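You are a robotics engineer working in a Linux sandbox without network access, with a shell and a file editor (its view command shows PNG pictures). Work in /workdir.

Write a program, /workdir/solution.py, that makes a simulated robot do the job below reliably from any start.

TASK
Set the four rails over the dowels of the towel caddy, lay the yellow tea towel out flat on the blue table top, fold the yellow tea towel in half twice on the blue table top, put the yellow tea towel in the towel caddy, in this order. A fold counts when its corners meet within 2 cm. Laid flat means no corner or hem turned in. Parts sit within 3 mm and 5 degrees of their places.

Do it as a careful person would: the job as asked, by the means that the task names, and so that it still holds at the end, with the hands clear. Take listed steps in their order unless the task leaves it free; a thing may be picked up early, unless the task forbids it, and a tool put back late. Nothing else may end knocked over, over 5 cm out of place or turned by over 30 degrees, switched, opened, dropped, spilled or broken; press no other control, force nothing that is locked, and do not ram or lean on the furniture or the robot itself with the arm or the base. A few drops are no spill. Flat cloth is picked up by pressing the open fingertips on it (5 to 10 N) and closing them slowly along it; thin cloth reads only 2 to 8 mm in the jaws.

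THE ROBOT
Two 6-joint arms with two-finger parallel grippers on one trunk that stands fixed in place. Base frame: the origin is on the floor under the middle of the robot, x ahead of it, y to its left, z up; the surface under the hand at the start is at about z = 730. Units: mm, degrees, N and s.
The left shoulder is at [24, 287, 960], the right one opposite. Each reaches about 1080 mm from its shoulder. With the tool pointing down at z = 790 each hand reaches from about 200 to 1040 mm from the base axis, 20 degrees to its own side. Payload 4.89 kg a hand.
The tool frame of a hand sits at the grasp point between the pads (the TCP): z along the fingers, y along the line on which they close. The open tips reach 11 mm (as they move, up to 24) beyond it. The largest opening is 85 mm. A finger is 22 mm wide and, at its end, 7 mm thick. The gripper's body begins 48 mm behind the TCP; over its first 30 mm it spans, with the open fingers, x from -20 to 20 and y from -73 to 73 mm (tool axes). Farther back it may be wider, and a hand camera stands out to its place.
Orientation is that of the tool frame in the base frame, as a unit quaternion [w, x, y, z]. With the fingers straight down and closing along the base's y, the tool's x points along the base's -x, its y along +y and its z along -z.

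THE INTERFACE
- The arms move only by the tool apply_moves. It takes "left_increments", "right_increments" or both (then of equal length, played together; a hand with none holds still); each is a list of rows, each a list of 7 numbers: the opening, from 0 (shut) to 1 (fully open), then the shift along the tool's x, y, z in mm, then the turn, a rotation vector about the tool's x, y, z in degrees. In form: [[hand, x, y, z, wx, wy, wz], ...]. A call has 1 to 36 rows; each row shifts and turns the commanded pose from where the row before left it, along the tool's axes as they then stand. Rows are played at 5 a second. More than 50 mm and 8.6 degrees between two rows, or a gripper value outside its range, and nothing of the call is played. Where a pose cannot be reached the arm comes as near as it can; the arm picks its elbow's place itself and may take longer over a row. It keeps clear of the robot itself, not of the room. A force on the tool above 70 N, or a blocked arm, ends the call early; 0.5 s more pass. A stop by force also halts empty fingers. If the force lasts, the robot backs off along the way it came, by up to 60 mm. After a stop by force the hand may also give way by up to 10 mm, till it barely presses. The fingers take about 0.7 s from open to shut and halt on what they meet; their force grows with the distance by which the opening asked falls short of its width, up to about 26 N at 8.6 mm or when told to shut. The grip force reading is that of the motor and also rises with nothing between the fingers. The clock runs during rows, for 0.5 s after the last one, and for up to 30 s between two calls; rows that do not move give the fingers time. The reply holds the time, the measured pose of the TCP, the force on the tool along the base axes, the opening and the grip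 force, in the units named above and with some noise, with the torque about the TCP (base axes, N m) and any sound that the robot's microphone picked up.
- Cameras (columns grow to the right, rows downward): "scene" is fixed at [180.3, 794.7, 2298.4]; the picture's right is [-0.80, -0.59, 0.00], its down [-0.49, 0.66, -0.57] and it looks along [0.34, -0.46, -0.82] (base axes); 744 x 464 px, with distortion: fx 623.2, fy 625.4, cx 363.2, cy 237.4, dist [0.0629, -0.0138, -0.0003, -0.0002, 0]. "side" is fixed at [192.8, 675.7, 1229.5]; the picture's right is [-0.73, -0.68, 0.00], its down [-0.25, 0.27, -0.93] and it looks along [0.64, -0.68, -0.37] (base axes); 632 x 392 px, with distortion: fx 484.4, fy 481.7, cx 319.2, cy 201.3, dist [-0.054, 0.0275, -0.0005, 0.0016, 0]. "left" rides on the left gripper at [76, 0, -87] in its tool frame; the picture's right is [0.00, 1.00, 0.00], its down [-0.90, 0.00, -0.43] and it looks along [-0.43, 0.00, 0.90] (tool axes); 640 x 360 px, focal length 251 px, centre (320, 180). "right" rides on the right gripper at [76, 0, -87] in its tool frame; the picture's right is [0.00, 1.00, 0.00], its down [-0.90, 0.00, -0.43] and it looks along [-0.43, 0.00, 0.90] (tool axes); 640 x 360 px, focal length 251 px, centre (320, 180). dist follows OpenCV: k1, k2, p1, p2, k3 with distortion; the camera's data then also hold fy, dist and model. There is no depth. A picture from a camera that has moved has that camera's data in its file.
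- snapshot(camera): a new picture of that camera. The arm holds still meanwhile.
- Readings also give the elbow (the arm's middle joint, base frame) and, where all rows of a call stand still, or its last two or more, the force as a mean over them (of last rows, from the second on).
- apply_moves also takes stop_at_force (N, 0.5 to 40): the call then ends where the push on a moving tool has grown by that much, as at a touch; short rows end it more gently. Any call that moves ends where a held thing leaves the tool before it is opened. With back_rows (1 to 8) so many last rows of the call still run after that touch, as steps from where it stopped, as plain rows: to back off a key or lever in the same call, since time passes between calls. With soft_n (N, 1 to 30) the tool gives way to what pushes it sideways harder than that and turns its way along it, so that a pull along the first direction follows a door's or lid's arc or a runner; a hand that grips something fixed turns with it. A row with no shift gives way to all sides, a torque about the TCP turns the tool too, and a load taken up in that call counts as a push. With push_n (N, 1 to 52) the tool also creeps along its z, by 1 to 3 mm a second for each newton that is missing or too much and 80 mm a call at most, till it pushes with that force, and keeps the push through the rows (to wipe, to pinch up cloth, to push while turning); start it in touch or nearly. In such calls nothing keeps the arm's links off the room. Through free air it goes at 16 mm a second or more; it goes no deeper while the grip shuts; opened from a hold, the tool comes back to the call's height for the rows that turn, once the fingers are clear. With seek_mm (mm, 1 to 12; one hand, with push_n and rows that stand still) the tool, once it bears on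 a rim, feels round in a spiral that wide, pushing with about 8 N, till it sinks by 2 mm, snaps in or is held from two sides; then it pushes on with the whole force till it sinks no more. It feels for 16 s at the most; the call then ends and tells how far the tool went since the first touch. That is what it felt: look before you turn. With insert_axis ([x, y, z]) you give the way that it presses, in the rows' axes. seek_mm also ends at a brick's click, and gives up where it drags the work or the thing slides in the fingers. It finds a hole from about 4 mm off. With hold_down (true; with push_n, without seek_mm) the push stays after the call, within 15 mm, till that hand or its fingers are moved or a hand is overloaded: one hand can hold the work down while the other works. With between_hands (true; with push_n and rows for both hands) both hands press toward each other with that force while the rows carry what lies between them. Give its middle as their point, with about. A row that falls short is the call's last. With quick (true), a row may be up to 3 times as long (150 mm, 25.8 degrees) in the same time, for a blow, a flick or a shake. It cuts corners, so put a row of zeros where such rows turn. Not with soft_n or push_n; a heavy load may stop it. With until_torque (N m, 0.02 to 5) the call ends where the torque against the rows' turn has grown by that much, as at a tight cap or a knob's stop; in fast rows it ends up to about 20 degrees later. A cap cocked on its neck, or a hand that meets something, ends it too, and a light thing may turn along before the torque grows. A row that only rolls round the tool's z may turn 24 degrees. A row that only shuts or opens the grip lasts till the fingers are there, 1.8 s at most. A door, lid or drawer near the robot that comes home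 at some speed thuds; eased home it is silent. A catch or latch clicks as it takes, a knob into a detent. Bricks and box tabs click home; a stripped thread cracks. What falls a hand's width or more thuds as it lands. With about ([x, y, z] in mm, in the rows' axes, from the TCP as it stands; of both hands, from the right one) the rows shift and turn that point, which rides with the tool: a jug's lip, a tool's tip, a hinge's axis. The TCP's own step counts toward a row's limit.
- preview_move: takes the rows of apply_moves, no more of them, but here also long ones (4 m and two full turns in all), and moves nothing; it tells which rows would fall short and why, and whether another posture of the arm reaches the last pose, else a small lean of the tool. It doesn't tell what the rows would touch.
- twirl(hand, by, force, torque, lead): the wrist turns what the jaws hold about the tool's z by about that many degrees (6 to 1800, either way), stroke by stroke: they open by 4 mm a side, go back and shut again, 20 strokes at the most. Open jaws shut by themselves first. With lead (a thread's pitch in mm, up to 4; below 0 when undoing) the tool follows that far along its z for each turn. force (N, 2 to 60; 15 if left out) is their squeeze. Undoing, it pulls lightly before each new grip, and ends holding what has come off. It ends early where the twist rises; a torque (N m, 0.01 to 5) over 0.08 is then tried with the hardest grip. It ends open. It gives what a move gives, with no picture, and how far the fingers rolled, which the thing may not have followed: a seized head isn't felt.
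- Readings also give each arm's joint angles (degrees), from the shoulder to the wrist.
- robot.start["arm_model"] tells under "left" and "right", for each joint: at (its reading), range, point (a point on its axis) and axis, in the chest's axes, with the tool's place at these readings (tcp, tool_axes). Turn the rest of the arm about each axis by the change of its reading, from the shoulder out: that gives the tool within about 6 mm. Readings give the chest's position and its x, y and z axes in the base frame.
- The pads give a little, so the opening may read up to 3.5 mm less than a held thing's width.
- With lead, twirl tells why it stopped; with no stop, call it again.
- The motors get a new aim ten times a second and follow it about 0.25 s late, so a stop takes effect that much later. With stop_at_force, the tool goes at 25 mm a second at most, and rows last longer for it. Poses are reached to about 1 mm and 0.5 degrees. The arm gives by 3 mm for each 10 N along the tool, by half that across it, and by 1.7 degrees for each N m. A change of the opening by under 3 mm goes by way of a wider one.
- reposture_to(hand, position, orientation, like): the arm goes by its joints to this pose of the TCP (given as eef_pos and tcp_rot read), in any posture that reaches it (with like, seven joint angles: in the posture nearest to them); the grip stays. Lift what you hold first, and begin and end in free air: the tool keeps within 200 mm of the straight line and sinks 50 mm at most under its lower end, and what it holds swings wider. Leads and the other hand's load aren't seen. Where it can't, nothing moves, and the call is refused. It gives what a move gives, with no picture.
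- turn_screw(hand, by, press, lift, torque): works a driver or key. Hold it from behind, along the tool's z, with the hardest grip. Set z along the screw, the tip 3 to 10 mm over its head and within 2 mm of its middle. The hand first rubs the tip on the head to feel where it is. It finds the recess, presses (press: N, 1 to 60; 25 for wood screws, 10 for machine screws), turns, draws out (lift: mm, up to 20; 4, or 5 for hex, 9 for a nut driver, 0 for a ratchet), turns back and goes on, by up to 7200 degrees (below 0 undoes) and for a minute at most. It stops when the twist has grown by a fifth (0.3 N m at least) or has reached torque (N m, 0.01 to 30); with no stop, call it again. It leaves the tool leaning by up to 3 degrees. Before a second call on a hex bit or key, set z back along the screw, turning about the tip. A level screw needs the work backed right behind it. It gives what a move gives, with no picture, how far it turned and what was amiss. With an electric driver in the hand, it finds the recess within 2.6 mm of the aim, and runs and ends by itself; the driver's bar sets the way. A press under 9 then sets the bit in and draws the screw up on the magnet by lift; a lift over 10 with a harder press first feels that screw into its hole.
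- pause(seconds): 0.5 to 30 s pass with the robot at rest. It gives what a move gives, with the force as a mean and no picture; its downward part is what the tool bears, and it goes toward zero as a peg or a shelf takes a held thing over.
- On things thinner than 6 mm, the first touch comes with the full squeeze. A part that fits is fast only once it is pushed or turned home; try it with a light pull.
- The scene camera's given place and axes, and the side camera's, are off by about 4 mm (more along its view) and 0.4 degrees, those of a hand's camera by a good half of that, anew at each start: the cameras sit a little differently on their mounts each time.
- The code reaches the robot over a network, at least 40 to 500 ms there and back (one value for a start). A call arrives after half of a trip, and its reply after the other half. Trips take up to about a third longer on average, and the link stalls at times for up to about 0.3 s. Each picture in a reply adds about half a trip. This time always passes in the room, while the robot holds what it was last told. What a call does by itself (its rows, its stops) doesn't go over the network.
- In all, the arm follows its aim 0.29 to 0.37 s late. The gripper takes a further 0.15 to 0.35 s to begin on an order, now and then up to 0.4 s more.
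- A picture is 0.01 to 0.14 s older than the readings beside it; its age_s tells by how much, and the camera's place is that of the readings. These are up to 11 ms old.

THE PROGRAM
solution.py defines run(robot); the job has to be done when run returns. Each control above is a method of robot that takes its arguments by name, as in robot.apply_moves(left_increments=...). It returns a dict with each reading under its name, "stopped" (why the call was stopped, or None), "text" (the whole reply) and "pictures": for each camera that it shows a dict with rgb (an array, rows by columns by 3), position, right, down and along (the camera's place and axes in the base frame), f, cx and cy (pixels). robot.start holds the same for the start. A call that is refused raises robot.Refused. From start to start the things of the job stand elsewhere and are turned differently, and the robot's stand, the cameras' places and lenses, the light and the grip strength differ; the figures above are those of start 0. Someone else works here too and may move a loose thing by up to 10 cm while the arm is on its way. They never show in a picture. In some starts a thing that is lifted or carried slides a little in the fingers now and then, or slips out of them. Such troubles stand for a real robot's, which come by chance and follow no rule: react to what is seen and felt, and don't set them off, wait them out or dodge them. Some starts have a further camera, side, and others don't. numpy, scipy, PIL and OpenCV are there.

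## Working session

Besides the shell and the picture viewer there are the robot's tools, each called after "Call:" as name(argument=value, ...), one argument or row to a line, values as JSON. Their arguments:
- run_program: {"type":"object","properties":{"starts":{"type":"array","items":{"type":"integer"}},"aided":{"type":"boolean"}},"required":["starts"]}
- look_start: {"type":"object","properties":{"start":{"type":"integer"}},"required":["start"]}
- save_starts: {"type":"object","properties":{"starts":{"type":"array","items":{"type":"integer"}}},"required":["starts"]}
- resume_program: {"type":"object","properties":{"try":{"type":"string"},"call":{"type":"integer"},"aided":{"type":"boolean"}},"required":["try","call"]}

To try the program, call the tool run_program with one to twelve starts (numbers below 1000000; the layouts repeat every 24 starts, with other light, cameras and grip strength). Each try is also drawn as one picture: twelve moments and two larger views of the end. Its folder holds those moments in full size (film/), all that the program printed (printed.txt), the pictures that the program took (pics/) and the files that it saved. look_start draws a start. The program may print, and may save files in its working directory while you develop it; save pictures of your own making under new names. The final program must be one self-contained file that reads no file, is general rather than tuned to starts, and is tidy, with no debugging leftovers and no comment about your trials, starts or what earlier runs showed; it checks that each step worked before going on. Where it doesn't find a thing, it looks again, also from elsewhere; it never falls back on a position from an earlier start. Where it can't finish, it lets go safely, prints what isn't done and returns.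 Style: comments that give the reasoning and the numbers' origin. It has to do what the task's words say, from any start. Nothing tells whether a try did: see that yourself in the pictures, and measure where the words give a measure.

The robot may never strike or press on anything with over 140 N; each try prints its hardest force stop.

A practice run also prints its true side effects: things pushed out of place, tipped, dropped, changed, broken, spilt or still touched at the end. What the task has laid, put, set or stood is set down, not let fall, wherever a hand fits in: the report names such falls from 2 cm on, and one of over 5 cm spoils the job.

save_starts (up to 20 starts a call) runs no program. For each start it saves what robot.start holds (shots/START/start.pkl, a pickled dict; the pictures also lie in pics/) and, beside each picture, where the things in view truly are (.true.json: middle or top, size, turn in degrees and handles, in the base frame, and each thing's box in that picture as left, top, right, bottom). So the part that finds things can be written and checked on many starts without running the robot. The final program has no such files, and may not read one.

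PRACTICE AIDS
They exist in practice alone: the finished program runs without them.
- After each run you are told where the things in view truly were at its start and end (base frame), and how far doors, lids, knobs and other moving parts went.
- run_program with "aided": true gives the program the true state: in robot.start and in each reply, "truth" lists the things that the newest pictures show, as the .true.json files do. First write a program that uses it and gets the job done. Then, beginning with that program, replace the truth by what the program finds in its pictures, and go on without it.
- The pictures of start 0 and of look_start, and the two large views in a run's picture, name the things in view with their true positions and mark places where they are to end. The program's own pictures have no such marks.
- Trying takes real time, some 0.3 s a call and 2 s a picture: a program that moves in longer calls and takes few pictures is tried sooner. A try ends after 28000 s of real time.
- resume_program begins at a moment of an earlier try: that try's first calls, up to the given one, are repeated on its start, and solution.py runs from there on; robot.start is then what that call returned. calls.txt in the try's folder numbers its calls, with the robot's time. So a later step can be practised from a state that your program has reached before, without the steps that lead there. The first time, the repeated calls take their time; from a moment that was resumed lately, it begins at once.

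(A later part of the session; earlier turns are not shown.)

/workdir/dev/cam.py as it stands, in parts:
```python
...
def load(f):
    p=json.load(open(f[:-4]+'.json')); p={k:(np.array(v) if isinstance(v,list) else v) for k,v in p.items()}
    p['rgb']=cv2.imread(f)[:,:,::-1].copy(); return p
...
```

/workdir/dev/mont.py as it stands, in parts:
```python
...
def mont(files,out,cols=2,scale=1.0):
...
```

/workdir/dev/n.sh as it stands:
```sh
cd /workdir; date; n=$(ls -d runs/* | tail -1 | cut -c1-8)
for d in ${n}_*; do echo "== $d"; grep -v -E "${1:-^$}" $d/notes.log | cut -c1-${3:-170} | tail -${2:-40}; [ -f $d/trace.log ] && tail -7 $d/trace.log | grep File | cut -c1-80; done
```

```bash
cd /workdir; sh dev/n.sh "spot|fit |tip |took" 45 160
```

```text
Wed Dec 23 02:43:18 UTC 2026
== runs/042_start0
[47] stretch 600 555.0 [-0.6 -2.6 -0.3] [ 0.1  2.7 -0.3] [1.8, 1.5]
[48] TRUE diagonal [[768,339,835],[759,-25,1079],[719,180,903],[762,535,1055]] 0.21 1123.0 [295, 438, 273, 389]
[53] flap [782. 496.] 481 -55
[53] TRUE flaps [[644,395,731],[890,24,786],[705,208,731],[927,583,759]] 0.54 827.0 [341, 449, 267, 437]
[57] pinch left [800. 470.] -145 2.4
[60] stretch 500 478.0 [-0.4 -1.7 -1.2] [ 0.7  2.6 -1.6] [2.4, 1.5]
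[61] TRUE hem [[737,506,1025],[763,43,1156],[744,236,964],[812,521,1013]] 0.2 1198.0 [77, 482, 273, 297]
[68] SEEN box [801. 325.] 94.9 [482. 271.] area 0.45 slack 122.9 xmin 672 hem 283 54
[68] TRUE  [[741,518,731],[942,86,731],[667,241,731],[812,542,731]] 0.45 779.0 [75, 476, 316, 334]
[72] pinch left [902. 202.] 30 2.4
[111] stretch 600 566.0 [ 0.5 -3.3 -0.8] [-0.7  1.9 -0.6] [1.9, 1.5]
[112] TRUE diagonal [[780,162,847],[786,538,1064],[720,369,916],[759,-32,1075]] 0.22 1120.0 [300, 434, 234, 433]
[117] flap [912. 590.] 563 -85
[117] TRUE flaps [[646,183,731],[912,592,734],[709,418,735],[886,18,786]] 0.55 810.0 [296, 488, 267, 440]
[117] TROUBLE the other end of the long hem does not lie open
[144] stretch 600 576.0 [ 0.5 -2.  -0.8] [ 0.1  1.7 -0.4] [1.8, 1.8]
[145] TRUE diagonal [[795,195,884],[778,556,1062],[774,332,836],[738,-54,1094]] 0.21 1114.0 [331, 403, 318, 466]
[150] flap [809. 536.] 515 -55
[150] TRUE flaps [[687,236,731],[923,603,731],[635,397,735],[888,17,818]] 0.56 823.0 [310, 436, 354, 464]
[150] TROUBLE the other end of the long hem does not lie open
[181] stretch 600 559.0 [ 0.1 -2.2 -0.5] [-0.6  3.1 -0.6] [1.7, 1.4]
[182] TRUE diagonal [[755,143,858],[790,554,1057],[714,375,919],[733,-60,1101]] 0.19 1123.0 [317, 458, 238, 472]
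[187] flap [906. 583.] 555 -79
[187] TRUE flaps [[662,164,731],[908,586,731],[725,422,734],[893,11,832]] 0.54 834.0 [295, 488, 246, 455]
[187] TROUBLE the other end of the long hem does not lie open
[214] stretch 600 575.0 [ 0.  -2.3  0.4] [-0.1  2.6  0. ] [1.7, 1.8]
[215] TRUE diagonal [[783,162,862],[774,546,1089],[755,323,880],[741,-51,1072]] 0.21 1120.0 [302, 446, 306, 421]
[220] flap [773. 455.] 444 -54
[220] TRUE flaps [[676,203,731],[938,557,731],[681,381,734],[879,4,801]] 0.53 829.0 [293, 440, 312, 431]
[224] pinch left [792. 429.] -144 2.3
[227] stretch 500 452.0 [ 2.1 -0.8 -0.9] [ 0.5  0.5 -0.2] [2.3, 2.0]
[228] TRUE hem [[771,110,860],[725,541,936],[722,507,1089],[752,40,1172]] 0.14 1194.0 [320, 440, 157, 475]
[235] SEEN box [790. 307.] 81.5 [466. 316.] area 0.72 slack 74.9 xmin 603 hem 439 4
[235] TRUE  [[600,110,731],[668,526,737],[803,516,735],[877,58,748]] 0.73 769.0 [282, 422, 135, 464]
[241] TRUE edge [[564,58,718],[569,479,728],[702,486,735],[841,47,748]] 0.71 769.0 [279, 421, 133, 461]
[245] overhang 1 [2.6, 2.3] [array([ 0.5, -0.9,  0.1]), array([1.9, 0. , 7.6])]
[247] TRUE hung [[558,61,1121],[562,477,1113],[607,514,765],[587,52,768]] 0.12 1121.0 [354, 416, 353, 462]
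[253] SEEN box [737. 282.] 92.3 [454. 332.] area 0.81 slack 18.0 xmin 572 hem 440 9
[253] TRUE  [[912,59,731],[895,479,731],[588,469,694],[568,41,713]] 0.86 739.0 [345, 420, 309, 429]
[262] SEEN box [770. 287.] 90.8 [454. 357.] area 0.91 slack 6.8 xmin 591 hem 446 5
[262] TRUE  [[950,58,731],[948,481,731],[592,473,731],[598,51,732]] 0.93 737.0 [352, 423, 356, 422]
[268] TRUE edge [[917,55,731],[923,478,731],[577,479,715],[567,56,718]] 0.91 738.0 [350, 423, 346, 423]
[272] overhang 1 [2.9, 2.3] [array([ 1. , -0.1,  3.4]), array([0.5, 0.5, 5.7])]
[274] TRUE hung [[579,54,763],[548,496,766],[559,488,1105],[558,59,1119]] 0.13 1123.0 [357, 443, 339, 429]
[278] END
== runs/042_start1
[95] SEEN box [760. 396.] 88.0 [492. 357.] area 0.97 slack 16.4 xmin 578 hem 467 6
[95] TRUE  [[592,650,731],[575,160,731],[930,149,731],[947,639,731]] 0.99 736.0 [355, 490, 355, 490]
[104] SEEN box [798. 398.] 88.2 [491. 360.] area 0.97 slack 24.8 xmin 615 hem 480 6
[104] TRUE  [[630,653,731],[616,163,731],[971,152,731],[985,644,731]] 0.99 736.0 [355, 490, 355, 492]
[110] TRUE edge [[572,638,714],[566,152,719],[919,151,731],[916,643,731]] 0.97 737.0 [344, 486, 353, 492]
[114] overhang 1 [2.1, 2.4] [array([-0.1,  0.5,  4.3]), array([1. , 0.4, 2.1])]
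[116] TRUE hung [[559,635,1117],[559,163,1120],[585,147,764],[573,640,759]] 0.14 1120.0 [358, 472, 357, 493]
[122] SEEN box [726. 386.] 91.6 [495. 312.] area 0.82 slack 26.7 xmin 575 hem 474 6
[122] TRUE  [[833,643,733],[858,153,736],[573,136,723],[570,632,698]] 0.87 739.0 [266, 491, 286, 497]
[131] SEEN box [780. 395.] 87.4 [493. 320.] area 0.88 slack 21.4 xmin 609 hem 488 6
[131] TRUE  [[916,641,733],[898,149,736],[609,159,731],[634,653,733]] 0.91 737.0 [282, 492, 289, 495]
[137] TRUE edge [[846,640,733],[850,149,736],[572,149,714],[566,638,720]] 0.88 738.0 [280, 491, 279, 489]
[141] overhang 1 [2.3, 1.6] [array([-0.2,  0. ,  0.3]), array([ 1.1, -0.1,  6.1])]
[143] TRUE hung [[594,639,764],[575,150,761],[560,154,1119],[560,637,1118]] 0.13 1119.0 [356, 489, 358, 483]
[149] SEEN box [738. 391.] 90.8 [495. 337.] area 0.88 slack 24.9 xmin 573 hem 471 12
[149] TRUE  [[581,637,695],[568,144,709],[909,152,738],[901,640,731]] 0.91 738.0 [322, 493, 342, 488]
[158] SEEN box [770. 394.] 90.0 [496. 357.] area 0.98 slack 17.6 xmin 591 hem 486 4
[158] TRUE  [[591,647,731],[591,151,731],[946,151,738],[948,643,731]] 1.0 738.0 [357, 496, 355, 492]
[162] pinch left [914. 285.] 54 0.0
[171] SEEN box [780. 388.] 90.2 [489. 358.] area 0.95 slack 19.8 xmin 602 hem 482 6
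[171] TRUE  [[602,638,731],[607,145,731],[962,165,735],[959,632,731]] 0.99 744.0 [357, 493, 356, 467]
[177] TRUE edge [[570,635,711],[570,144,726],[927,156,735],[913,642,731]] 0.98 738.0 [344, 491, 357, 486]
[181] overhang 1 [2.2, 1.5] [array([1.9, 0.1, 5.5]), array([0.6, 0.8, 0.3])]
[183] TRUE hung [[559,630,1123],[557,147,1110],[584,153,754],[564,641,765]] 0.13 1123.0 [358, 483, 357, 489]
[189] SEEN box [736. 392.] 88.0 [496. 335.] area 0.88 slack 26.3 xmin 576 hem 494 12
[189] TRUE  [[910,634,733],[892,144,731],[579,154,686],[567,648,707]] 0.93 737.0 [344, 490, 316, 495]
[198] SEEN box [759. 396.] 87.1 [497. 355.] area 0.98 slack 19.3 xmin 573 hem 473 8
[198] TRUE  [[949,638,735],[924,146,731],[570,162,719],[594,655,731]] 1.0 736.0 [355, 493, 355, 494]
[207] SEEN box [795. 395.] 87.1 [495. 360.] area 0.98 slack 16.1 xmin 603 hem 487 4
[207] TRUE  [[985,636,735],[961,145,731],[604,159,731],[630,654,731]] 1.0 736.0 [355, 492, 357, 496]
[213] TRUE edge [[916,645,734],[921,152,731],[573,149,715],[566,641,718]] 0.98 736.0 [350, 493, 348, 492]
[217] overhang 1 [1.7, 2.0] [array([-0.6, -0.6,  0.2]), array([ 0.2, -0.4,  4.7])]
[219] TRUE hung [[588,642,762],[576,150,758],[560,151,1116],[558,636,1116]] 0.13 1116.0 [355, 492, 358, 485]
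[225] SEEN box [740. 392.] 90.8 [495. 334.] area 0.89 slack 20.6 xmin 576 hem 491 13
[225] TRUE  [[580,639,695],[571,145,708],[908,155,739],[901,640,731]] 0.91 739.0 [323, 494, 339, 485]
[234] SEEN box [764. 395.] 88.6 [495. 359.] area 0.98 slack 13.0 xmin 582 hem 486 9
[234] TRUE  [[591,649,731],[581,155,731],[934,151,739],[947,640,731]] 1.0 739.0 [356, 494, 353, 489]
[243] SEEN box [798. 396.] 87.1 [492. 359.] area 0.98 slack 13.9 xmin 612 hem 482 6
[243] TRUE  [[632,655,731],[611,162,731],[963,148,738],[987,638,731]] 1.0 738.0 [355, 493, 352, 491]
[249] TRUE edge [[571,641,714],[569,147,716],[916,150,739],[917,638,731]] 0.98 739.0 [346, 494, 348, 488]
[253] overhang 1 [2.2, 2.3] [array([1.3, 0.5, 2.6]), array([ 1.9, -0.2,  3.2])]
[255] TRUE hung [[561,637,1117],[559,154,1120],[587,145,765],[574,635,759]] 0.12 1120.0 [358, 483, 356, 490]
[261] SEEN box [731. 378.] 90.4 [492. 312.] area 0.81 slack 23.6 xmin 575 hem 476 9
[261] TRUE  [[834,639,733],[856,148,733],[574,132,723],[571,627,698]] 0.87 737.0 [266, 491, 283, 496]
[268] END
== runs/042_start11
[207] TRUE flaps [[726,87,731],[913,463,761],[656,299,731],[888,-85,765]] 0.54 827.0 [239, 421, 306, 450]
[211] pinch left [696. 294.] -111 2.2
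[214] stretch 500 447.0 [ 0.  -1.4  0. ] [-0.8  2.1  0.1] [2.2, 1.7]
[215] TRUE hem [[740,237,1116],[786,393,828],[754,390,1148],[763,-49,1135]] 0.15 1192.0 [288, 331, 322, 439]
[222] SEEN box [794. 179.] 102.9 [479. 320.] area 0.49 slack 186.9 xmin 591 hem 483 49
[222] TRUE  [[842,238,734],[582,368,732],[850,423,735],[860,-33,731]] 0.49 759.0 [272, 291, 274, 456]
[226] pinch left [885. 283.] -73 3.2
[270] stretch 600 568.0 [ 0.4 -1.4  0.7] [ 0.7  0.4 -0.5] [2.2, 2.1]
[271] TRUE diagonal [[760,-133,1079],[769,241,840],[760,446,1081],[786,68,879]] 0.11 1121.0 [285, 444, 317, 429]
[276] flap [850. 448.] 519 -54
[276] TRUE flaps [[891,-79,790],[642,287,732],[923,496,735],[679,102,731]] 0.57 811.0 [285, 446, 350, 463]
[276] TROUBLE the other end of the long hem does not lie open
[307] stretch 600 535.0 [-0.4 -1.8 -0.5] [ 0.2  2.3 -0.3] [2.0, 1.9]
[308] TRUE diagonal [[744,-130,1083],[769,237,872],[749,432,1063],[778,92,886]] 0.13 1129.0 [299, 424, 274, 384]
[313] flap [897. 469.] 539 -71
[313] TRUE flaps [[887,-86,808],[676,273,732],[893,469,731],[687,118,731]] 0.47 823.0 [296, 423, 292, 407]
[313] TROUBLE the other end of the long hem does not lie open
[350] stretch 600 532.0 [ 0.  -2.4  0.6] [0.2 1.7 0. ] [1.7, 1.5]
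[351] TRUE diagonal [[750,-123,1070],[768,243,869],[742,431,1060],[781,94,887]] 0.16 1128.0 [286, 418, 269, 381]
[356] flap [891. 460.] 530 -54
[356] TRUE flaps [[884,-92,794],[679,273,732],[882,456,743],[692,117,731]] 0.49 828.0 [291, 423, 274, 389]
[356] TROUBLE the other end of the long hem does not lie open
[391] stretch 600 515.0 [ 0.2 -1.7 -0.7] [ 0.9  2.4 -0.3] [1.8, 1.8]
[392] TRUE diagonal [[757,-108,1062],[733,293,974],[771,418,1052],[757,66,838]] 0.16 1129.0 [284, 411, 152, 412]
[397] flap [906. 448.] 518 -62
[397] TRUE flaps [[884,-92,781],[775,321,731],[884,444,749],[644,80,731]] 0.53 825.0 [299, 430, 165, 436]
[397] TROUBLE the other end of the long hem does not lie open
[483] stretch 600 536.0 [-0.4 -1.5  0.1] [-0.4  2.2 -0.3] [1.4, 2.2]
[484] TRUE diagonal [[761,-115,1063],[751,184,939],[768,441,1074],[754,31,942]] 0.16 1132.0 [190, 324, 291, 431]
[489] flap [934. 448.] 519 -91
[489] TRUE flaps [[885,-87,777],[723,229,731],[913,468,747],[733,57,731]] 0.38 835.0 [214, 358, 306, 449]
[489] TROUBLE the other end of the long hem does not lie open
[523] stretch 600 545.0 [ 0.6 -1.4  0.2] [ 0.7  2.8 -0.7] [2.3, 2.1]
[524] TRUE diagonal [[753,-125,1061],[746,197,975],[764,434,1065],[768,71,897]] 0.16 1126.0 [256, 333, 254, 400]
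[529] flap [898. 470.] 540 -41
[529] TRUE flaps [[882,-94,786],[779,235,732],[879,471,739],[698,97,731]] 0.39 821.0 [271, 349, 256, 416]
[529] TROUBLE the other end of the long hem does not lie open
[564] stretch 600 535.0 [ 0.2 -2.4  0. ] [ 0.   2.6 -0.2] [3.3, 1.9]
[565] TRUE diagonal [[764,-111,1060],[763,236,896],[721,429,1075],[749,45,912]] 0.13 1132.0 [216, 384, 267, 418]
[570] flap [717. 295.] 406 -31
[570] TRUE flaps [[885,-86,771],[697,281,731],[992,468,741],[716,80,731]] 0.46 822.0 [240, 414, 349, 476]
[574] pinch left [744. 279.] -121 2.4
[577] stretch 500 428.0 [-0.8 -1.7 -0.3] [-0.4  1.6 -0.8] [2.4, 1.9]
[578] TRUE hem [[762,-39,1142],[751,385,1136],[778,464,854],[756,249,1081]] 0.12 1179.0 [294, 424, 294, 313]
[583] END
== runs/042_start14
[10] SEEN box [847. 314.] 4.6 [228. 212.] area 0.2 slack 45.8 xmin 734 hem 154 13
[10] TRUE  [[890,410,731],[937,268,734],[863,299,782],[744,413,731]] 0.22 813.0 [146, 150, 93, 173]
[14] pinch left [765. 316.] 87 3.5
[48] stretch 600 567.0 [ 0.7 -1.9  0.2] [-0.3  3.2  0. ] [1.8, 2.1]
[49] TRUE diagonal [[785,412,847],[764,18,1067],[718,226,893],[745,596,1064]] 0.24 1118.0 [287, 452, 275, 408]
[54] flap [669. 463.] 446 -19
[54] TRUE flaps [[660,463,731],[883,62,775],[695,266,731],[907,628,757]] 0.54 814.0 [298, 461, 281, 420]
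[58] pinch left [699. 452.] -109 2.3
[61] stretch 500 446.0 [ 0.1 -2.7  0.6] [0.1 2.4 0.7] [2.3, 2.1]
[62] TRUE hem [[752,537,1141],[759,99,1142],[746,399,1090],[765,550,828]] 0.15 1184.0 [314, 438, 305, 303]
[69] SEEN box [751. 337.] 91.2 [463. 313.] area 0.43 slack 260.8 xmin 591 hem 90 6
[69] TRUE  [[862,576,734],[858,111,731],[802,400,733],[581,538,737]] 0.46 761.0 [284, 465, 294, 261]
[73] pinch left [870. 323.] 43 2.1
[120] stretch 600 514.0 [ 0.4 -2.7 -0.3] [-0.3  3.  -0.1] [2.9, 1.4]
[121] TRUE diagonal [[763,49,1065],[800,422,858],[717,571,1107],[757,225,901]] 0.15 1127.0 [241, 428, 302, 405]
[126] flap [686. 470.] 445 -28
[126] TRUE flaps [[885,66,772],[674,463,731],[959,624,748],[712,248,731]] 0.53 828.0 [254, 451, 328, 450]
[130] pinch left [714. 455.] -118 2.4
[133] stretch 500 455.0 [ 0.  -1.3  0.9] [ 0.3  1.6 -0.3] [2.4, 1.4]
[134] TRUE hem [[761,99,1139],[751,547,1133],[758,563,840],[737,383,1096]] 0.13 1196.0 [288, 448, 294, 314]
[141] SEEN box [759. 340.] 95.8 [485. 302.] area 0.48 slack 234.6 xmin 590 hem 530 42
[141] TRUE  [[866,105,731],[843,563,732],[584,562,731],[814,384,734]] 0.5 760.0 [284, 459, 259, 291]
[145] pinch left [666. 433.] 81 2.0
[173] stretch 600 524.0 [-0.4 -2.1  0. ] [-0.1  2.2  0.2] [2.6, 1.9]
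[174] TRUE diagonal [[769,43,1050],[739,396,923],[751,571,1066],[735,281,991]] 0.16 1125.0 [248, 376, 226, 300]
[179] flap [900. 595.] 519 -84
[179] TRUE flaps [[881,56,759],[708,420,731],[880,595,731],[765,293,731]] 0.34 822.0 [265, 404, 245, 323]
[179] TROUBLE the other end of the long hem does not lie open
[213] stretch 600 557.0 [ 0.4 -1.1  1. ] [0.6 1.8 0.2] [2.0, 1.2]
[214] TRUE diagonal [[745,11,1080],[735,385,924],[772,584,1066],[742,203,911]] 0.16 1142.0 [256, 405, 247, 412]
[219] flap [723. 457.] 417 -29
[219] TRUE flaps [[884,60,800],[709,446,731],[880,605,731],[689,247,731]] 0.45 830.0 [279, 429, 233, 406]
[223] pinch left [751. 441.] -119 2.0
[226] stretch 500 444.0 [-0.1 -2.2  0.2] [ 1.3  2.3 -0.8] [2.0, 1.2]
[227] TRUE hem [[758,96,1166],[750,542,1125],[771,580,851],[777,100,920]] 0.12 1201.0 [247, 448, 277, 485]
[233] SEEN box [755. 348.] 90.0 [494. 350.] area 0.91 slack 48.4 xmin 581 hem 488 16
[233] TRUE  [[895,104,731],[890,545,758],[579,597,731],[608,101,731]] 0.93 758.0 [287, 442, 316, 497]
[242] SEEN box [775. 349.] 91.2 [488. 351.] area 0.9 slack 44.3 xmin 596 hem 485 12
[242] TRUE  [[908,116,731],[905,551,758],[594,591,731],[637,98,731]] 0.92 758.0 [272, 436, 315, 495]
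[248] TRUE edge [[911,83,731],[869,530,758],[564,579,716],[574,90,714]] 0.94 758.0 [338, 450, 312, 489]
[252] overhang 1 [2.1, 2.1] [array([ 1.4, -0.8,  4.4]), array([0.9, 0.3, 2.4])]
[254] TRUE hung [[545,86,762],[600,559,776],[558,575,1123],[558,92,1117]] 0.13 1123.0 [355, 476, 350, 483]
[260] SEEN box [742. 331.] 90.0 [492. 340.] area 0.89 slack 18.2 xmin 572 hem 489 17
[260] TRUE  [[560,81,715],[572,574,703],[908,576,731],[909,95,738]] 0.95 738.0 [350, 493, 337, 481]
[267] END
== runs/042_start2
[8] top 584 101 749
[10] SEEN box [749. 404.] 45.0 [218. 218.] area 0.21 slack 52.4 xmin 626 hem 166 14
[10] TRUE  [[792,498,731],[849,373,732],[791,370,792],[696,488,734]] 0.22 803.0 [97, 137, 84, 162]
[14] pinch left [712. 332.] -24 2.6
[41] stretch 600 540.0 [-0.3 -1.5  0.7] [-0.1  2.5  0.1] [2.2, 1.6]
[42] TRUE diagonal [[753,80,1066],[742,447,911],[734,636,1071],[738,266,851]] 0.14 1131.0 [285, 399, 248, 430]
[47] flap [866. 680.] 549 -69
[47] TRUE flaps [[878,112,780],[717,490,731],[868,681,731],[652,297,731]] 0.5 830.0 [296, 414, 243, 441]
[47] TROUBLE the other end of the long hem does not lie open
[81] stretch 600 549.0 [ 0.5 -1.5  0.1] [-0.7  3.  -0.7] [1.9, 1.4]
[82] TRUE diagonal [[777,95,1090],[747,470,869],[731,642,1072],[731,260,915]] 0.14 1134.0 [245, 436, 267, 413]
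[87] flap [674. 533.] 456 -32
[87] TRUE flaps [[903,144,778],[660,522,731],[959,693,742],[696,288,731]] 0.56 829.0 [257, 452, 345, 483]
[91] pinch left [702. 516.] -122 2.3
[94] stretch 500 447.0 [ 0.8 -1.5  0.4] [ 0.2  1.5 -0.3] [2.3, 1.4]
[95] TRUE hem [[776,184,1150],[746,597,1140],[788,643,852],[751,426,1064]] 0.13 1198.0 [258, 414, 295, 306]
[102] SEEN box [763. 406.] 93.0 [502. 298.] area 0.46 slack 240.9 xmin 602 hem 546 37
[102] TRUE  [[869,164,738],[858,593,737],[602,648,731],[797,416,742]] 0.48 765.0 [262, 429, 262, 303]
[106] pinch left [865. 392.] 41 2.7
[137] stretch 600 478.0 [ 0.5 -2.8 -0.8] [ 0.   2.2 -0.2] [2.1, 2.1]
[153] stretch 600 546.0 [ 0.  -2.9 -0.8] [-0.3  3.6 -0.2] [2.1, 1.6]
[154] TRUE diagonal [[737,626,1058],[726,298,933],[769,89,1058],[761,448,869]] 0.14 1136.0 [261, 351, 247, 406]
[159] flap [886. 669.] 539 -81
[159] TRUE flaps [[865,663,749],[723,334,733],[879,125,764],[672,491,732]] 0.49 811.0 [259, 359, 263, 422]
[159] TROUBLE the other end of the long hem does not lie open
[195] stretch 600 486.0 [-0.2 -2.   0.6] [-0.2  2.3  0.2] [2.0, 2.1]
[235] TROUBLE two opposite corners were not found
[280] stretch 600 594.0 [-1.1 -2.3  0.2] [-0.6  2.5  0. ] [1.8, 0.5]
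[280] TROUBLE the towel has been pulled out of the fingers
[307] stretch 600 553.0 [ 0.1 -2.9  0. ] [-1.2  2.7 -1.3] [2.0, 2.3]
[308] TRUE diagonal [[766,467,866],[771,89,1065],[719,245,914],[748,639,1083]] 0.21 1128.0 [277, 427, 223, 430]
[313] flap [695. 536.] 449 -38
[313] TRUE flaps [[673,524,731],[887,126,760],[707,280,731],[912,658,731]] 0.5 823.0 [274, 453, 239, 430]
[317] pinch left [721. 516.] -128 1.8
[320] stretch 500 430.0 [ 0.6 -1.4 -0.5] [ 0.   1.5 -0.2] [1.8, 2.3]
[321] TRUE hem [[747,574,1146],[766,174,1131],[725,407,1056],[808,625,863]] 0.17 1189.0 [294, 401, 248, 303]
[326] END
== runs/042_start4
[10] top 585 -2 654
[12] SEEN box [816. 308.] 32.0 [225. 222.] area 0.21 slack 52.6 xmin 694 hem 140 16
[12] TRUE  [[887,383,731],[885,245,731],[824,245,803],[783,405,731]] 0.22 803.0 [106, 138, 94, 180]
[16] pinch left [745. 265.] -54 3.2
[62] stretch 600 515.0 [-0.6 -2.5 -1. ] [0.2 2.  0.5] [2.1, 2.1]
[63] TRUE diagonal [[766,-1,1050],[763,300,874],[762,515,1055],[748,184,854]] 0.13 1126.0 [270, 349, 281, 388]
[68] flap [921. 559.] 532 -86
[68] TRUE flaps [[881,7,758],[672,322,731],[929,561,731],[654,206,731]] 0.55 823.0 [303, 379, 351, 449]
[68] TROUBLE the other end of the long hem does not lie open
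[106] stretch 600 539.0 [ 0.  -3.9  0.2] [-0.3  2.2  0. ] [1.9, 2.1]
[107] TRUE diagonal [[751,-25,1062],[760,309,869],[773,525,1073],[755,177,862]] 0.11 1131.0 [284, 386, 297, 407]
[112] flap [915. 580.] 553 -98
[112] TRUE flaps [[878,7,784],[657,341,731],[915,575,739],[654,199,731]] 0.56 827.0 [300, 404, 348, 458]
[112] TROUBLE the other end of the long hem does not lie open
[167] stretch 600 518.0 [ 0.5 -2.8 -0.4] [0.3 1.6 0.9] [2.1, 1.9]
[168] TRUE diagonal [[770,8,1069],[754,422,940],[764,517,1051],[754,139,878]] 0.14 1126.0 [232, 434, 146, 416]
[173] flap [895. 587.] 560 -72
[173] TRUE flaps [[889,29,764],[728,452,731],[895,587,731],[670,145,731]] 0.55 824.0 [250, 454, 215, 496]
[173] TROUBLE the other end of the long hem does not lie open
[204] stretch 600 544.0 [ 0.5 -1.7  0.1] [ 0.5  2.3 -0.5] [2.2, 2.1]
[205] TRUE diagonal [[769,-9,1058],[766,355,866],[736,536,1072],[743,149,904]] 0.16 1131.0 [222, 412, 276, 422]
[210] flap [921. 586.] 559 -90
[210] TRUE flaps [[884,16,761],[661,399,731],[911,576,748],[708,174,731]] 0.54 828.0 [238, 444, 307, 451]
[210] TROUBLE the other end of the long hem does not lie open
[246] stretch 600 530.0 [ 0.5 -2.9 -0.5] [-0.2  1.1  0.1] [2.0, 1.9]
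[247] TRUE diagonal [[758,-12,1068],[759,357,860],[729,529,1056],[758,177,904]] 0.14 1134.0 [250, 424, 262, 385]
[252] flap [673. 418.] 446 -27
[252] TRUE flaps [[881,16,778],[660,404,731],[956,593,732],[696,206,731]] 0.56 826.0 [269, 449, 351, 466]
[256] pinch left [702. 403.] -117 3.0
[259] stretch 500 447.0 [ 0.1 -1.   0.3] [ 0.3  0.5 -0.7] [3.0, 1.9]
[260] TRUE hem [[756,50,1146],[751,494,1134],[787,529,849],[732,339,1073]] 0.14 1195.0 [299, 444, 289, 299]
[265] END
```

```bash
cd /workdir; python3 - <<'P'
import cv2,sys,glob
sys.path.insert(0,'dev'); from mont import mont
L=[(14,54),(14,126),(14,219),(14,179),(0,53),(0,117),(0,150),(0,220),(4,68),(4,173),(2,47),(11,489)]
ims=[]
for s,n in L:
    i=cv2.imread(f'runs/042_start{s}/o{n:04d}.png')[120:410,110:610].copy(); cv2.putText(i,f'{s}:{n}',(3,24),0,0.8,(0,255,0),2); ims.append(i)
mont(ims,'/tmp/m.jpg',3,0.9)
P
```

```text
(no output)
```

View /tmp/m.jpg

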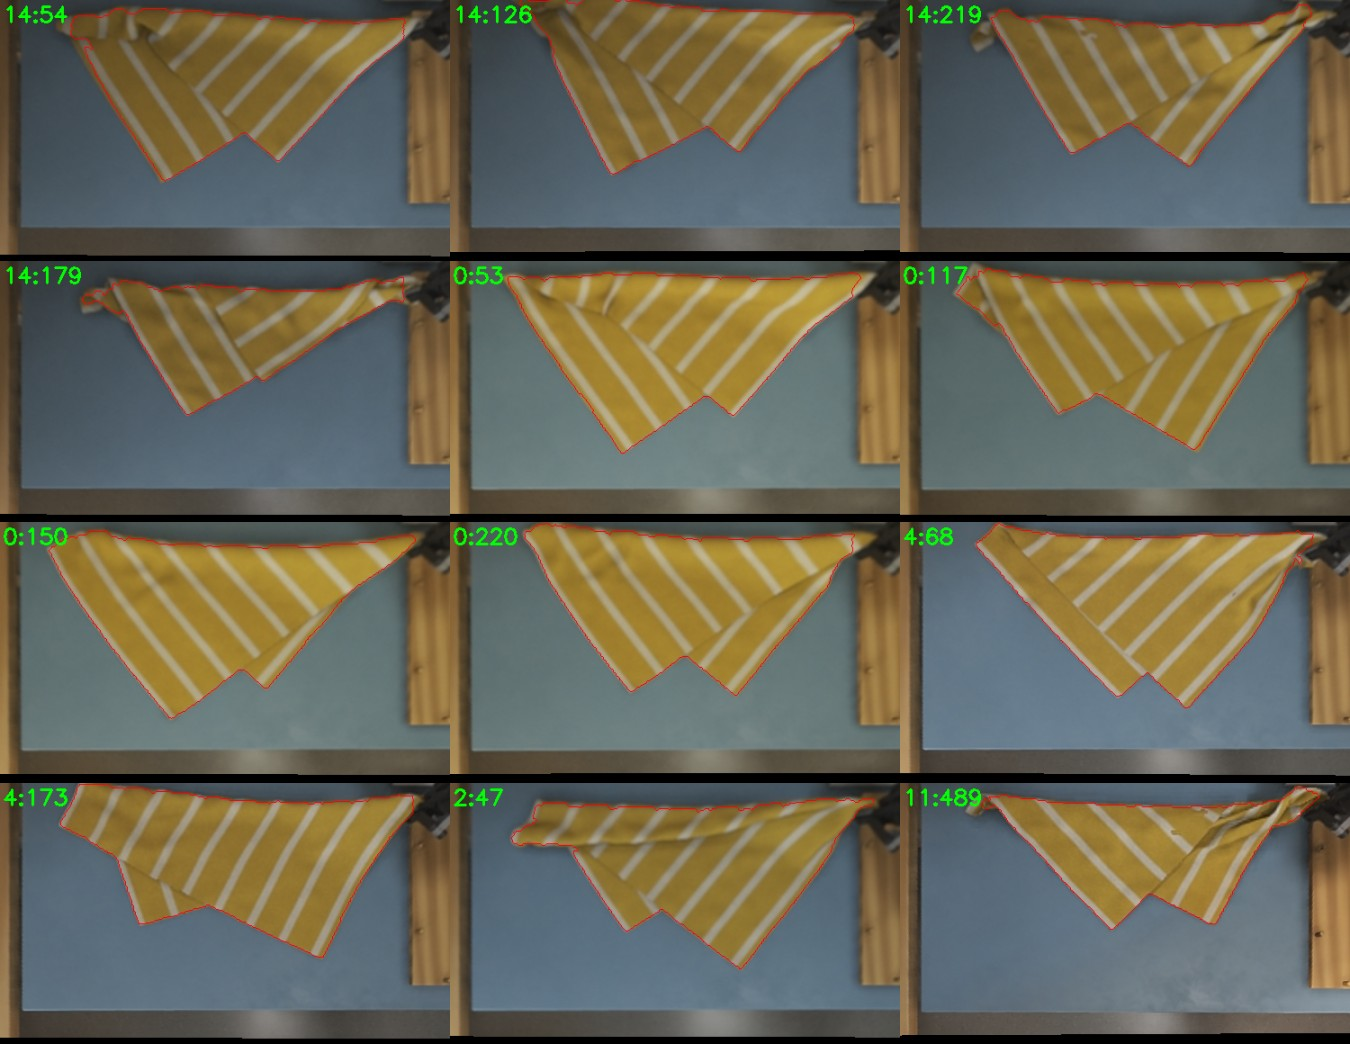

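```bash
cd /workdir; python3 - <<'P'
import cv2,sys,glob
sys.path.insert(0,'dev'); from mont import mont
L=[(1,95),(1,104),(1,122),(1,158),(1,198),(1,234),(0,235),(0,262),(14,233)]
ims=[]
for s,n in L:
    i=cv2.imread(f'runs/042_start{s}/o{n:04d}.png')[80:410,110:610].copy(); cv2.putText(i,f'{s}:{n}',(3,24),0,0.8,(0,255,0),2); ims.append(i)
mont(ims,'/tmp/m.jpg',3,0.95)
P
grep -v -E "spot|fit |tip |took" runs/042_start1/notes.log | head -22 | cut -c1-160; ls runs/042_start1/pics | head -70 | tr '\n' ' '
```

```text
[8] top 587 99 743
[10] SEEN box [816. 399.] 30.3 [230. 221.] area 0.22 slack 55.0 xmin 696 hem 136 22
[10] TRUE  [[873,494,731],[917,377,732],[849,350,805],[769,504,731]] 0.23 807.0 [104, 125, 103, 189]
[14] pinch left [735. 369.] -67 3.9
[38] stretch 600 573.0 [-0.1 -2.4 -0.5] [ 0.1  2.5 -0.6] [1.6, 2.1]
[39] TRUE diagonal [[779,471,884],[751,56,1078],[795,250,885],[751,649,1075]] 0.2 1122.0 [263, 459, 277, 444]
[44] flap [702. 522.] 436 -18
[44] TRUE flaps [[697,525,731],[878,109,793],[690,280,731],[929,685,737]] 0.52 823.0 [282, 458, 262, 470]
[48] pinch left [732. 512.] -108 2.3
[51] stretch 500 440.0 [-0.2 -2.6  0.1] [0.5 2.1 0.6] [2.4, 2.1]
[52] TRUE hem [[755,620,1127],[750,149,1159],[750,131,892],[768,614,826]] 0.08 1191.0 [301, 472, 268, 488]
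[59] SEEN box [761. 381.] 95.7 [493. 320.] area 0.85 slack 19.9 xmin 584 hem 489 14
[59] TRUE  [[861,634,733],[882,157,732],[645,123,731],[574,613,734]] 0.87 748.0 [288, 477, 239, 495]
[68] SEEN box [790. 391.] 90.0 [494. 314.] area 0.84 slack 19.5 xmin 633 hem 485 8
[68] TRUE  [[915,634,733],[892,157,732],[651,146,731],[629,638,734]] 0.86 748.0 [286, 478, 241, 493]
[74] TRUE edge [[846,628,733],[809,153,733],[572,150,718],[562,637,719]] 0.85 748.0 [284, 476, 237, 487]
[78] overhang 1 [2.1, 1.4] [array([1.7, 0.8, 5. ]), array([-0.8,  0.3, -0.1])]
[80] TRUE hung [[573,639,764],[575,152,754],[561,151,1112],[557,635,1119]] 0.11 1119.0 [355, 487, 358, 484]
[86] SEEN box [737. 395.] 88.5 [494. 328.] area 0.88 slack 22.0 xmin 579 hem 492 11
[86] TRUE  [[572,650,706],[570,159,687],[892,148,731],[909,637,731]] 0.93 737.0 [338, 491, 325, 489]
[95] SEEN box [760. 396.] 88.0 [492. 357.] area 0.97 slack 16.4 xmin 578 hem 467 6
[95] TRUE  [[592,650,731],[575,160,731],[930,149,731],[947,639,731]] 0.99 736.0 [355, 490, 355, 490]
000_left.json 000_left.png 000_right.json 000_right.png 000_scene.json 000_scene.png 000_side.json 000_side.png 005_right.json 005_right.png 010_left.json 010_left.png 012_left.json 012_left.png 022_right.json 022_right.png 026_right.json 026_right.png 028_right.json 028_right.png 041_left.json 041_left.png 043_left.json 043_left.png 052_scene.json 052_scene.png 059_left.json 059_left.png 070_scene.json 070_scene.png 079_left.json 079_left.png 091_left.json 091_left.png 098_left.json 098_left.png 102_left.json 102_left.png 105_scene.json 105_scene.png 112_left.json 112_left.png 123_left.json 123_left.png 133_left.json 133_left.png 140_left.json 140_left.png 143_left.json 143_left.png 147_scene.json 147_scene.png 154_left.json 154_left.png 164_left.json 164_left.png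 171_left.json 171_left.png 174_left.json 174_left.png 177_scene.json 177_scene.png 183_left.json 183_left.png 193_left.json 193_left.png 208_left.json 208_left.png 214_left.json 214_left.png 
```

View /tmp/m.jpg

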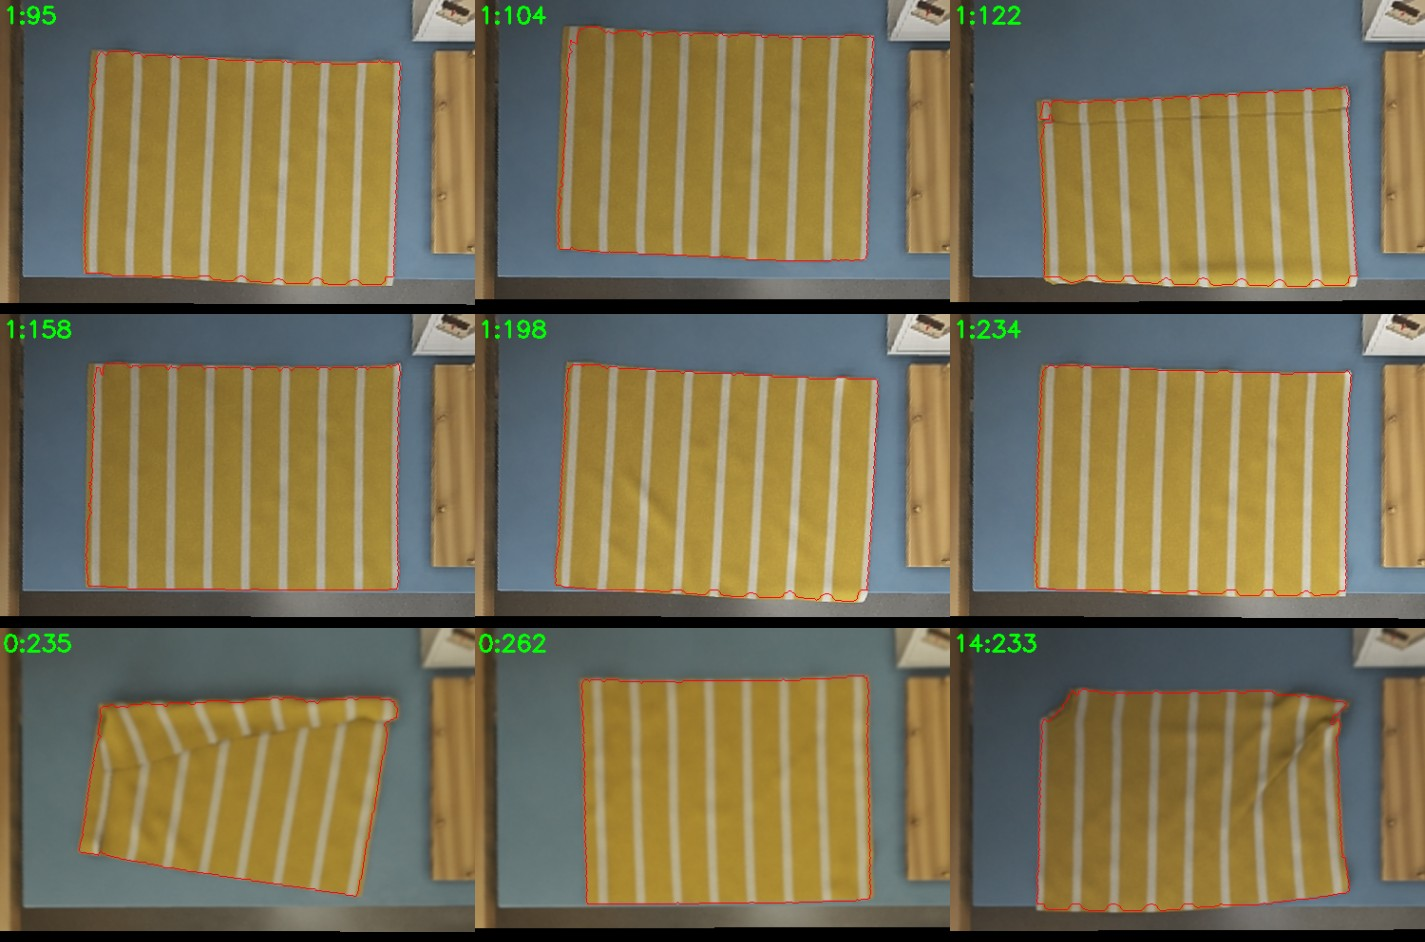

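```bash
cd /workdir; awk '{print}' runs/042_start1/moves.log | grep -E " (8[1-4]|8[7-9]|9[01]|11[7-9]|12[3-7]) *([a-zA-Z].*)?$" | cut -c1-150; python3 - <<'P'
import json
print(json.load(open('/workdir/runs/042_start1/pics/133_left.json')).keys())
P
head -5 runs/042_start1/calls.txt | cut -c1-200
```

```text
left [876.6 621.1 766.8] [876.7, 621.9, 765.9] [-0.8, 1.0, 3.7] 2.1 31.7 205.0 81 
right [871.  153.4 764.4] [870.5, 153.6, 762.3] [-0.3, 1.2, 0.5] 1.4 32.1 205.0 81 
left [898.6 621.1 876.8] [898.8, 622.9, 873.1] [0.6, 0.7, -0.6] 24.1 0.0 207.8 82 
right [891.3 152.3 873.1] [892.7, 152.1, 868.9] [0.1, 0.6, 0.2] 23.4 0.0 207.8 82 
right [891.3 152.3 930. ] [894.3, 152.3, 926.3] [0.5, -0.8, 0.4] 23.4 0.0 209.0 83 
right [ 560. -430. 1060.] [558.8, -431.4, 1055.1] [0.3, -0.8, 0.1] 23.4 0.0 213.0 84 
left [819.3 563.9 784. ] [820.6, 563.8, 782.8] [-0.2, 0.3, -0.3] 0.2 25.5 221.2 87 
right [801.5 204.3 782.4] [800.2, 204.3, 778.7] [-0.6, 0.3, 0.2] 0.1 25.3 221.2 87 
left [819.3 563.9 729. ] [819.6, 564.4, 755.3] [-0.8, 0.9, 2.3] 0.2 25.2 223.4 88 stopped in row 7 (left hand): the force on the tool changed by as mu
right [801.5 204.3 727.4] [800.7, 204.3, 757.2] [0.2, -0.8, 1.7] 0.1 26.4 225.4 89 stopped in row 6 (right hand): the force on the tool changed by as 
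left [863.6 566.3 755.3] [864.3, 566.7, 755.1] [-1.0, 0.2, 2.8] 0.2 25.0 227.1 90 
right [852.5 203.4 754.2] [849.6, 201.9, 758.9] [0.1, -1.3, 0.5] 0.1 25.6 227.1 90 
left [863.6 566.3 844. ] [862.5, 565.0, 842.5] [-0.2, 0.4, 0.2] 0.2 24.8 228.4 91 
right [852.5 203.4 839.4] [852.1, 202.3, 840.2] [0.2, -0.2, -0.3] 0.1 25.8 228.4 91 
left [876.6 618.8 766.8] [876.4, 620.2, 766.5] [-0.9, -0.4, 7.3] 2.1 32.1 292.4 117 
right [871.1 155.7 764.4] [870.5, 155.4, 763.4] [-0.1, 0.2, 0.0] 1.9 4.9 292.4 117 
left [898.6 618.8 876.8] [898.7, 620.6, 873.6] [0.0, 0.5, 0.2] 24.2 0.1 296.0 118 
right [891.4 154.5 873.1] [893.0, 154.4, 870.2] [0.3, 0.0, -1.1] 24.1 0.0 296.0 118 
right [891.4 154.5 930. ] [893.0, 155.6, 928.2] [-0.1, 0.3, 0.0] 24.1 0.0 297.4 119 
left [783.6 566.3 784. ] [781.8, 565.7, 781.7] [-0.3, -0.1, -0.4] 0.0 18.7 309.6 123 
right [794.7 204.3 782.8] [795.1, 207.0, 782.8] [0.1, 1.1, 0.7] 0.0 24.9 309.6 123 
left [783.6 566.3 729. ] [782.1, 566.0, 755.4] [0.2, 0.0, 2.4] 0.0 18.5 311.8 124 stopped in row 7 (left hand): the force on the tool changed by as mu
right [794.7 204.3 727.8] [795.4, 207.1, 757.1] [-0.2, 0.2, 2.0] 0.0 25.3 314.1 125 stopped in row 7 (right hand): the force on the tool changed by as
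left [863.6 568.  755.4] [864.2, 567.4, 755.3] [-0.3, 0.2, 2.8] 0.0 19.4 316.1 126 
right [852.5 201.7 753.7] [851.1, 200.2, 757.0] [-0.4, -0.3, 0.0] 0.0 25.2 316.1 126 
left [863.6 568.  844. ] [863.7, 568.2, 841.9] [-0.2, -0.1, 0.3] 0.0 18.7 317.4 127 
right [852.5 201.7 839.4] [851.4, 202.9, 837.9] [-0.4, 0.5, 1.0] 0.0 25.2 317.4 127 
dict_keys(['position', 'right', 'down', 'along', 'f', 'cx', 'cy', 'age_s'])
1 1.6 s apply_moves
2 3.4 s apply_moves
3 5.5 s apply_moves
4 5.7 s snapshot
5 9.3 s apply_moves
```

```bash
cd /workdir; for d in runs/042_*; do echo $d $(stat -c %y $d/notes.log $d/film.png $(ls $d/o*.png | head -1) | cut -c12-19); done; grep -h "took\|tip \|stretch 600" runs/042_start2/notes.log | sed -n 14,48p | cut -c1-70
```

```text
runs/042_start0 02:12:41 00:00:00 01:46:11
runs/042_start1 02:05:03 00:00:00 01:46:09
runs/042_start11 02:41:53 00:00:00 01:46:10
runs/042_start14 02:11:25 00:00:00 01:46:09
runs/042_start2 02:17:45 00:00:00 01:46:07
runs/042_start4 02:09:04 00:00:00 01:46:17
[132] tip [720. 238. 831.] miss 0.0 length 455
[135] took left 2.1
[137] stretch 600 478.0 [ 0.5 -2.8 -0.8] [ 0.   2.2 -0.2] [2.1, 2.1]
[147] tip [730. 245. 817.] miss 0.8 length 441
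[151] took right 1.6
[153] stretch 600 546.0 [ 0.  -2.9 -0.8] [-0.3  3.6 -0.2] [2.1, 1.6]
[174] tip [745. 282. 812.] miss 0.3 length 484
[177] took left 2.0
[190] tip [710. 285. 839.] miss 1.8 length 446
[193] took right 2.1
[195] stretch 600 486.0 [-0.2 -2.   0.6] [-0.2  2.3  0.2] [2.0, 2.1]
[208] tip [670. 259. 864.] miss 1.0 length 414
[211] took left 1.8
[230] tip [639. 199. 892.] miss 0.4 length 381
[233] took right 2.9
[253] tip [661. 280. 865.] miss 0.9 length 426
[256] took left 1.8
[266] tip [784. 242. 790.] miss 2.3 length 487
[270] took right 0.2
[275] tip [753. 253. 841.] miss 1.3 length 485
[278] took right 1.6
[280] stretch 600 594.0 [-1.1 -2.3  0.2] [-0.6  2.5  0. ] [1.8, 0.5]
[292] tip [709. 200. 838.] miss 1.2 length 483
[295] took right 2.3
[302] tip [647. 290. 852.] miss 1.0 length 508
[305] took left 2.0
[307] stretch 600 553.0 [ 0.1 -2.9  0. ] [-1.2  2.7 -1.3] [2.0, 2.3]
```

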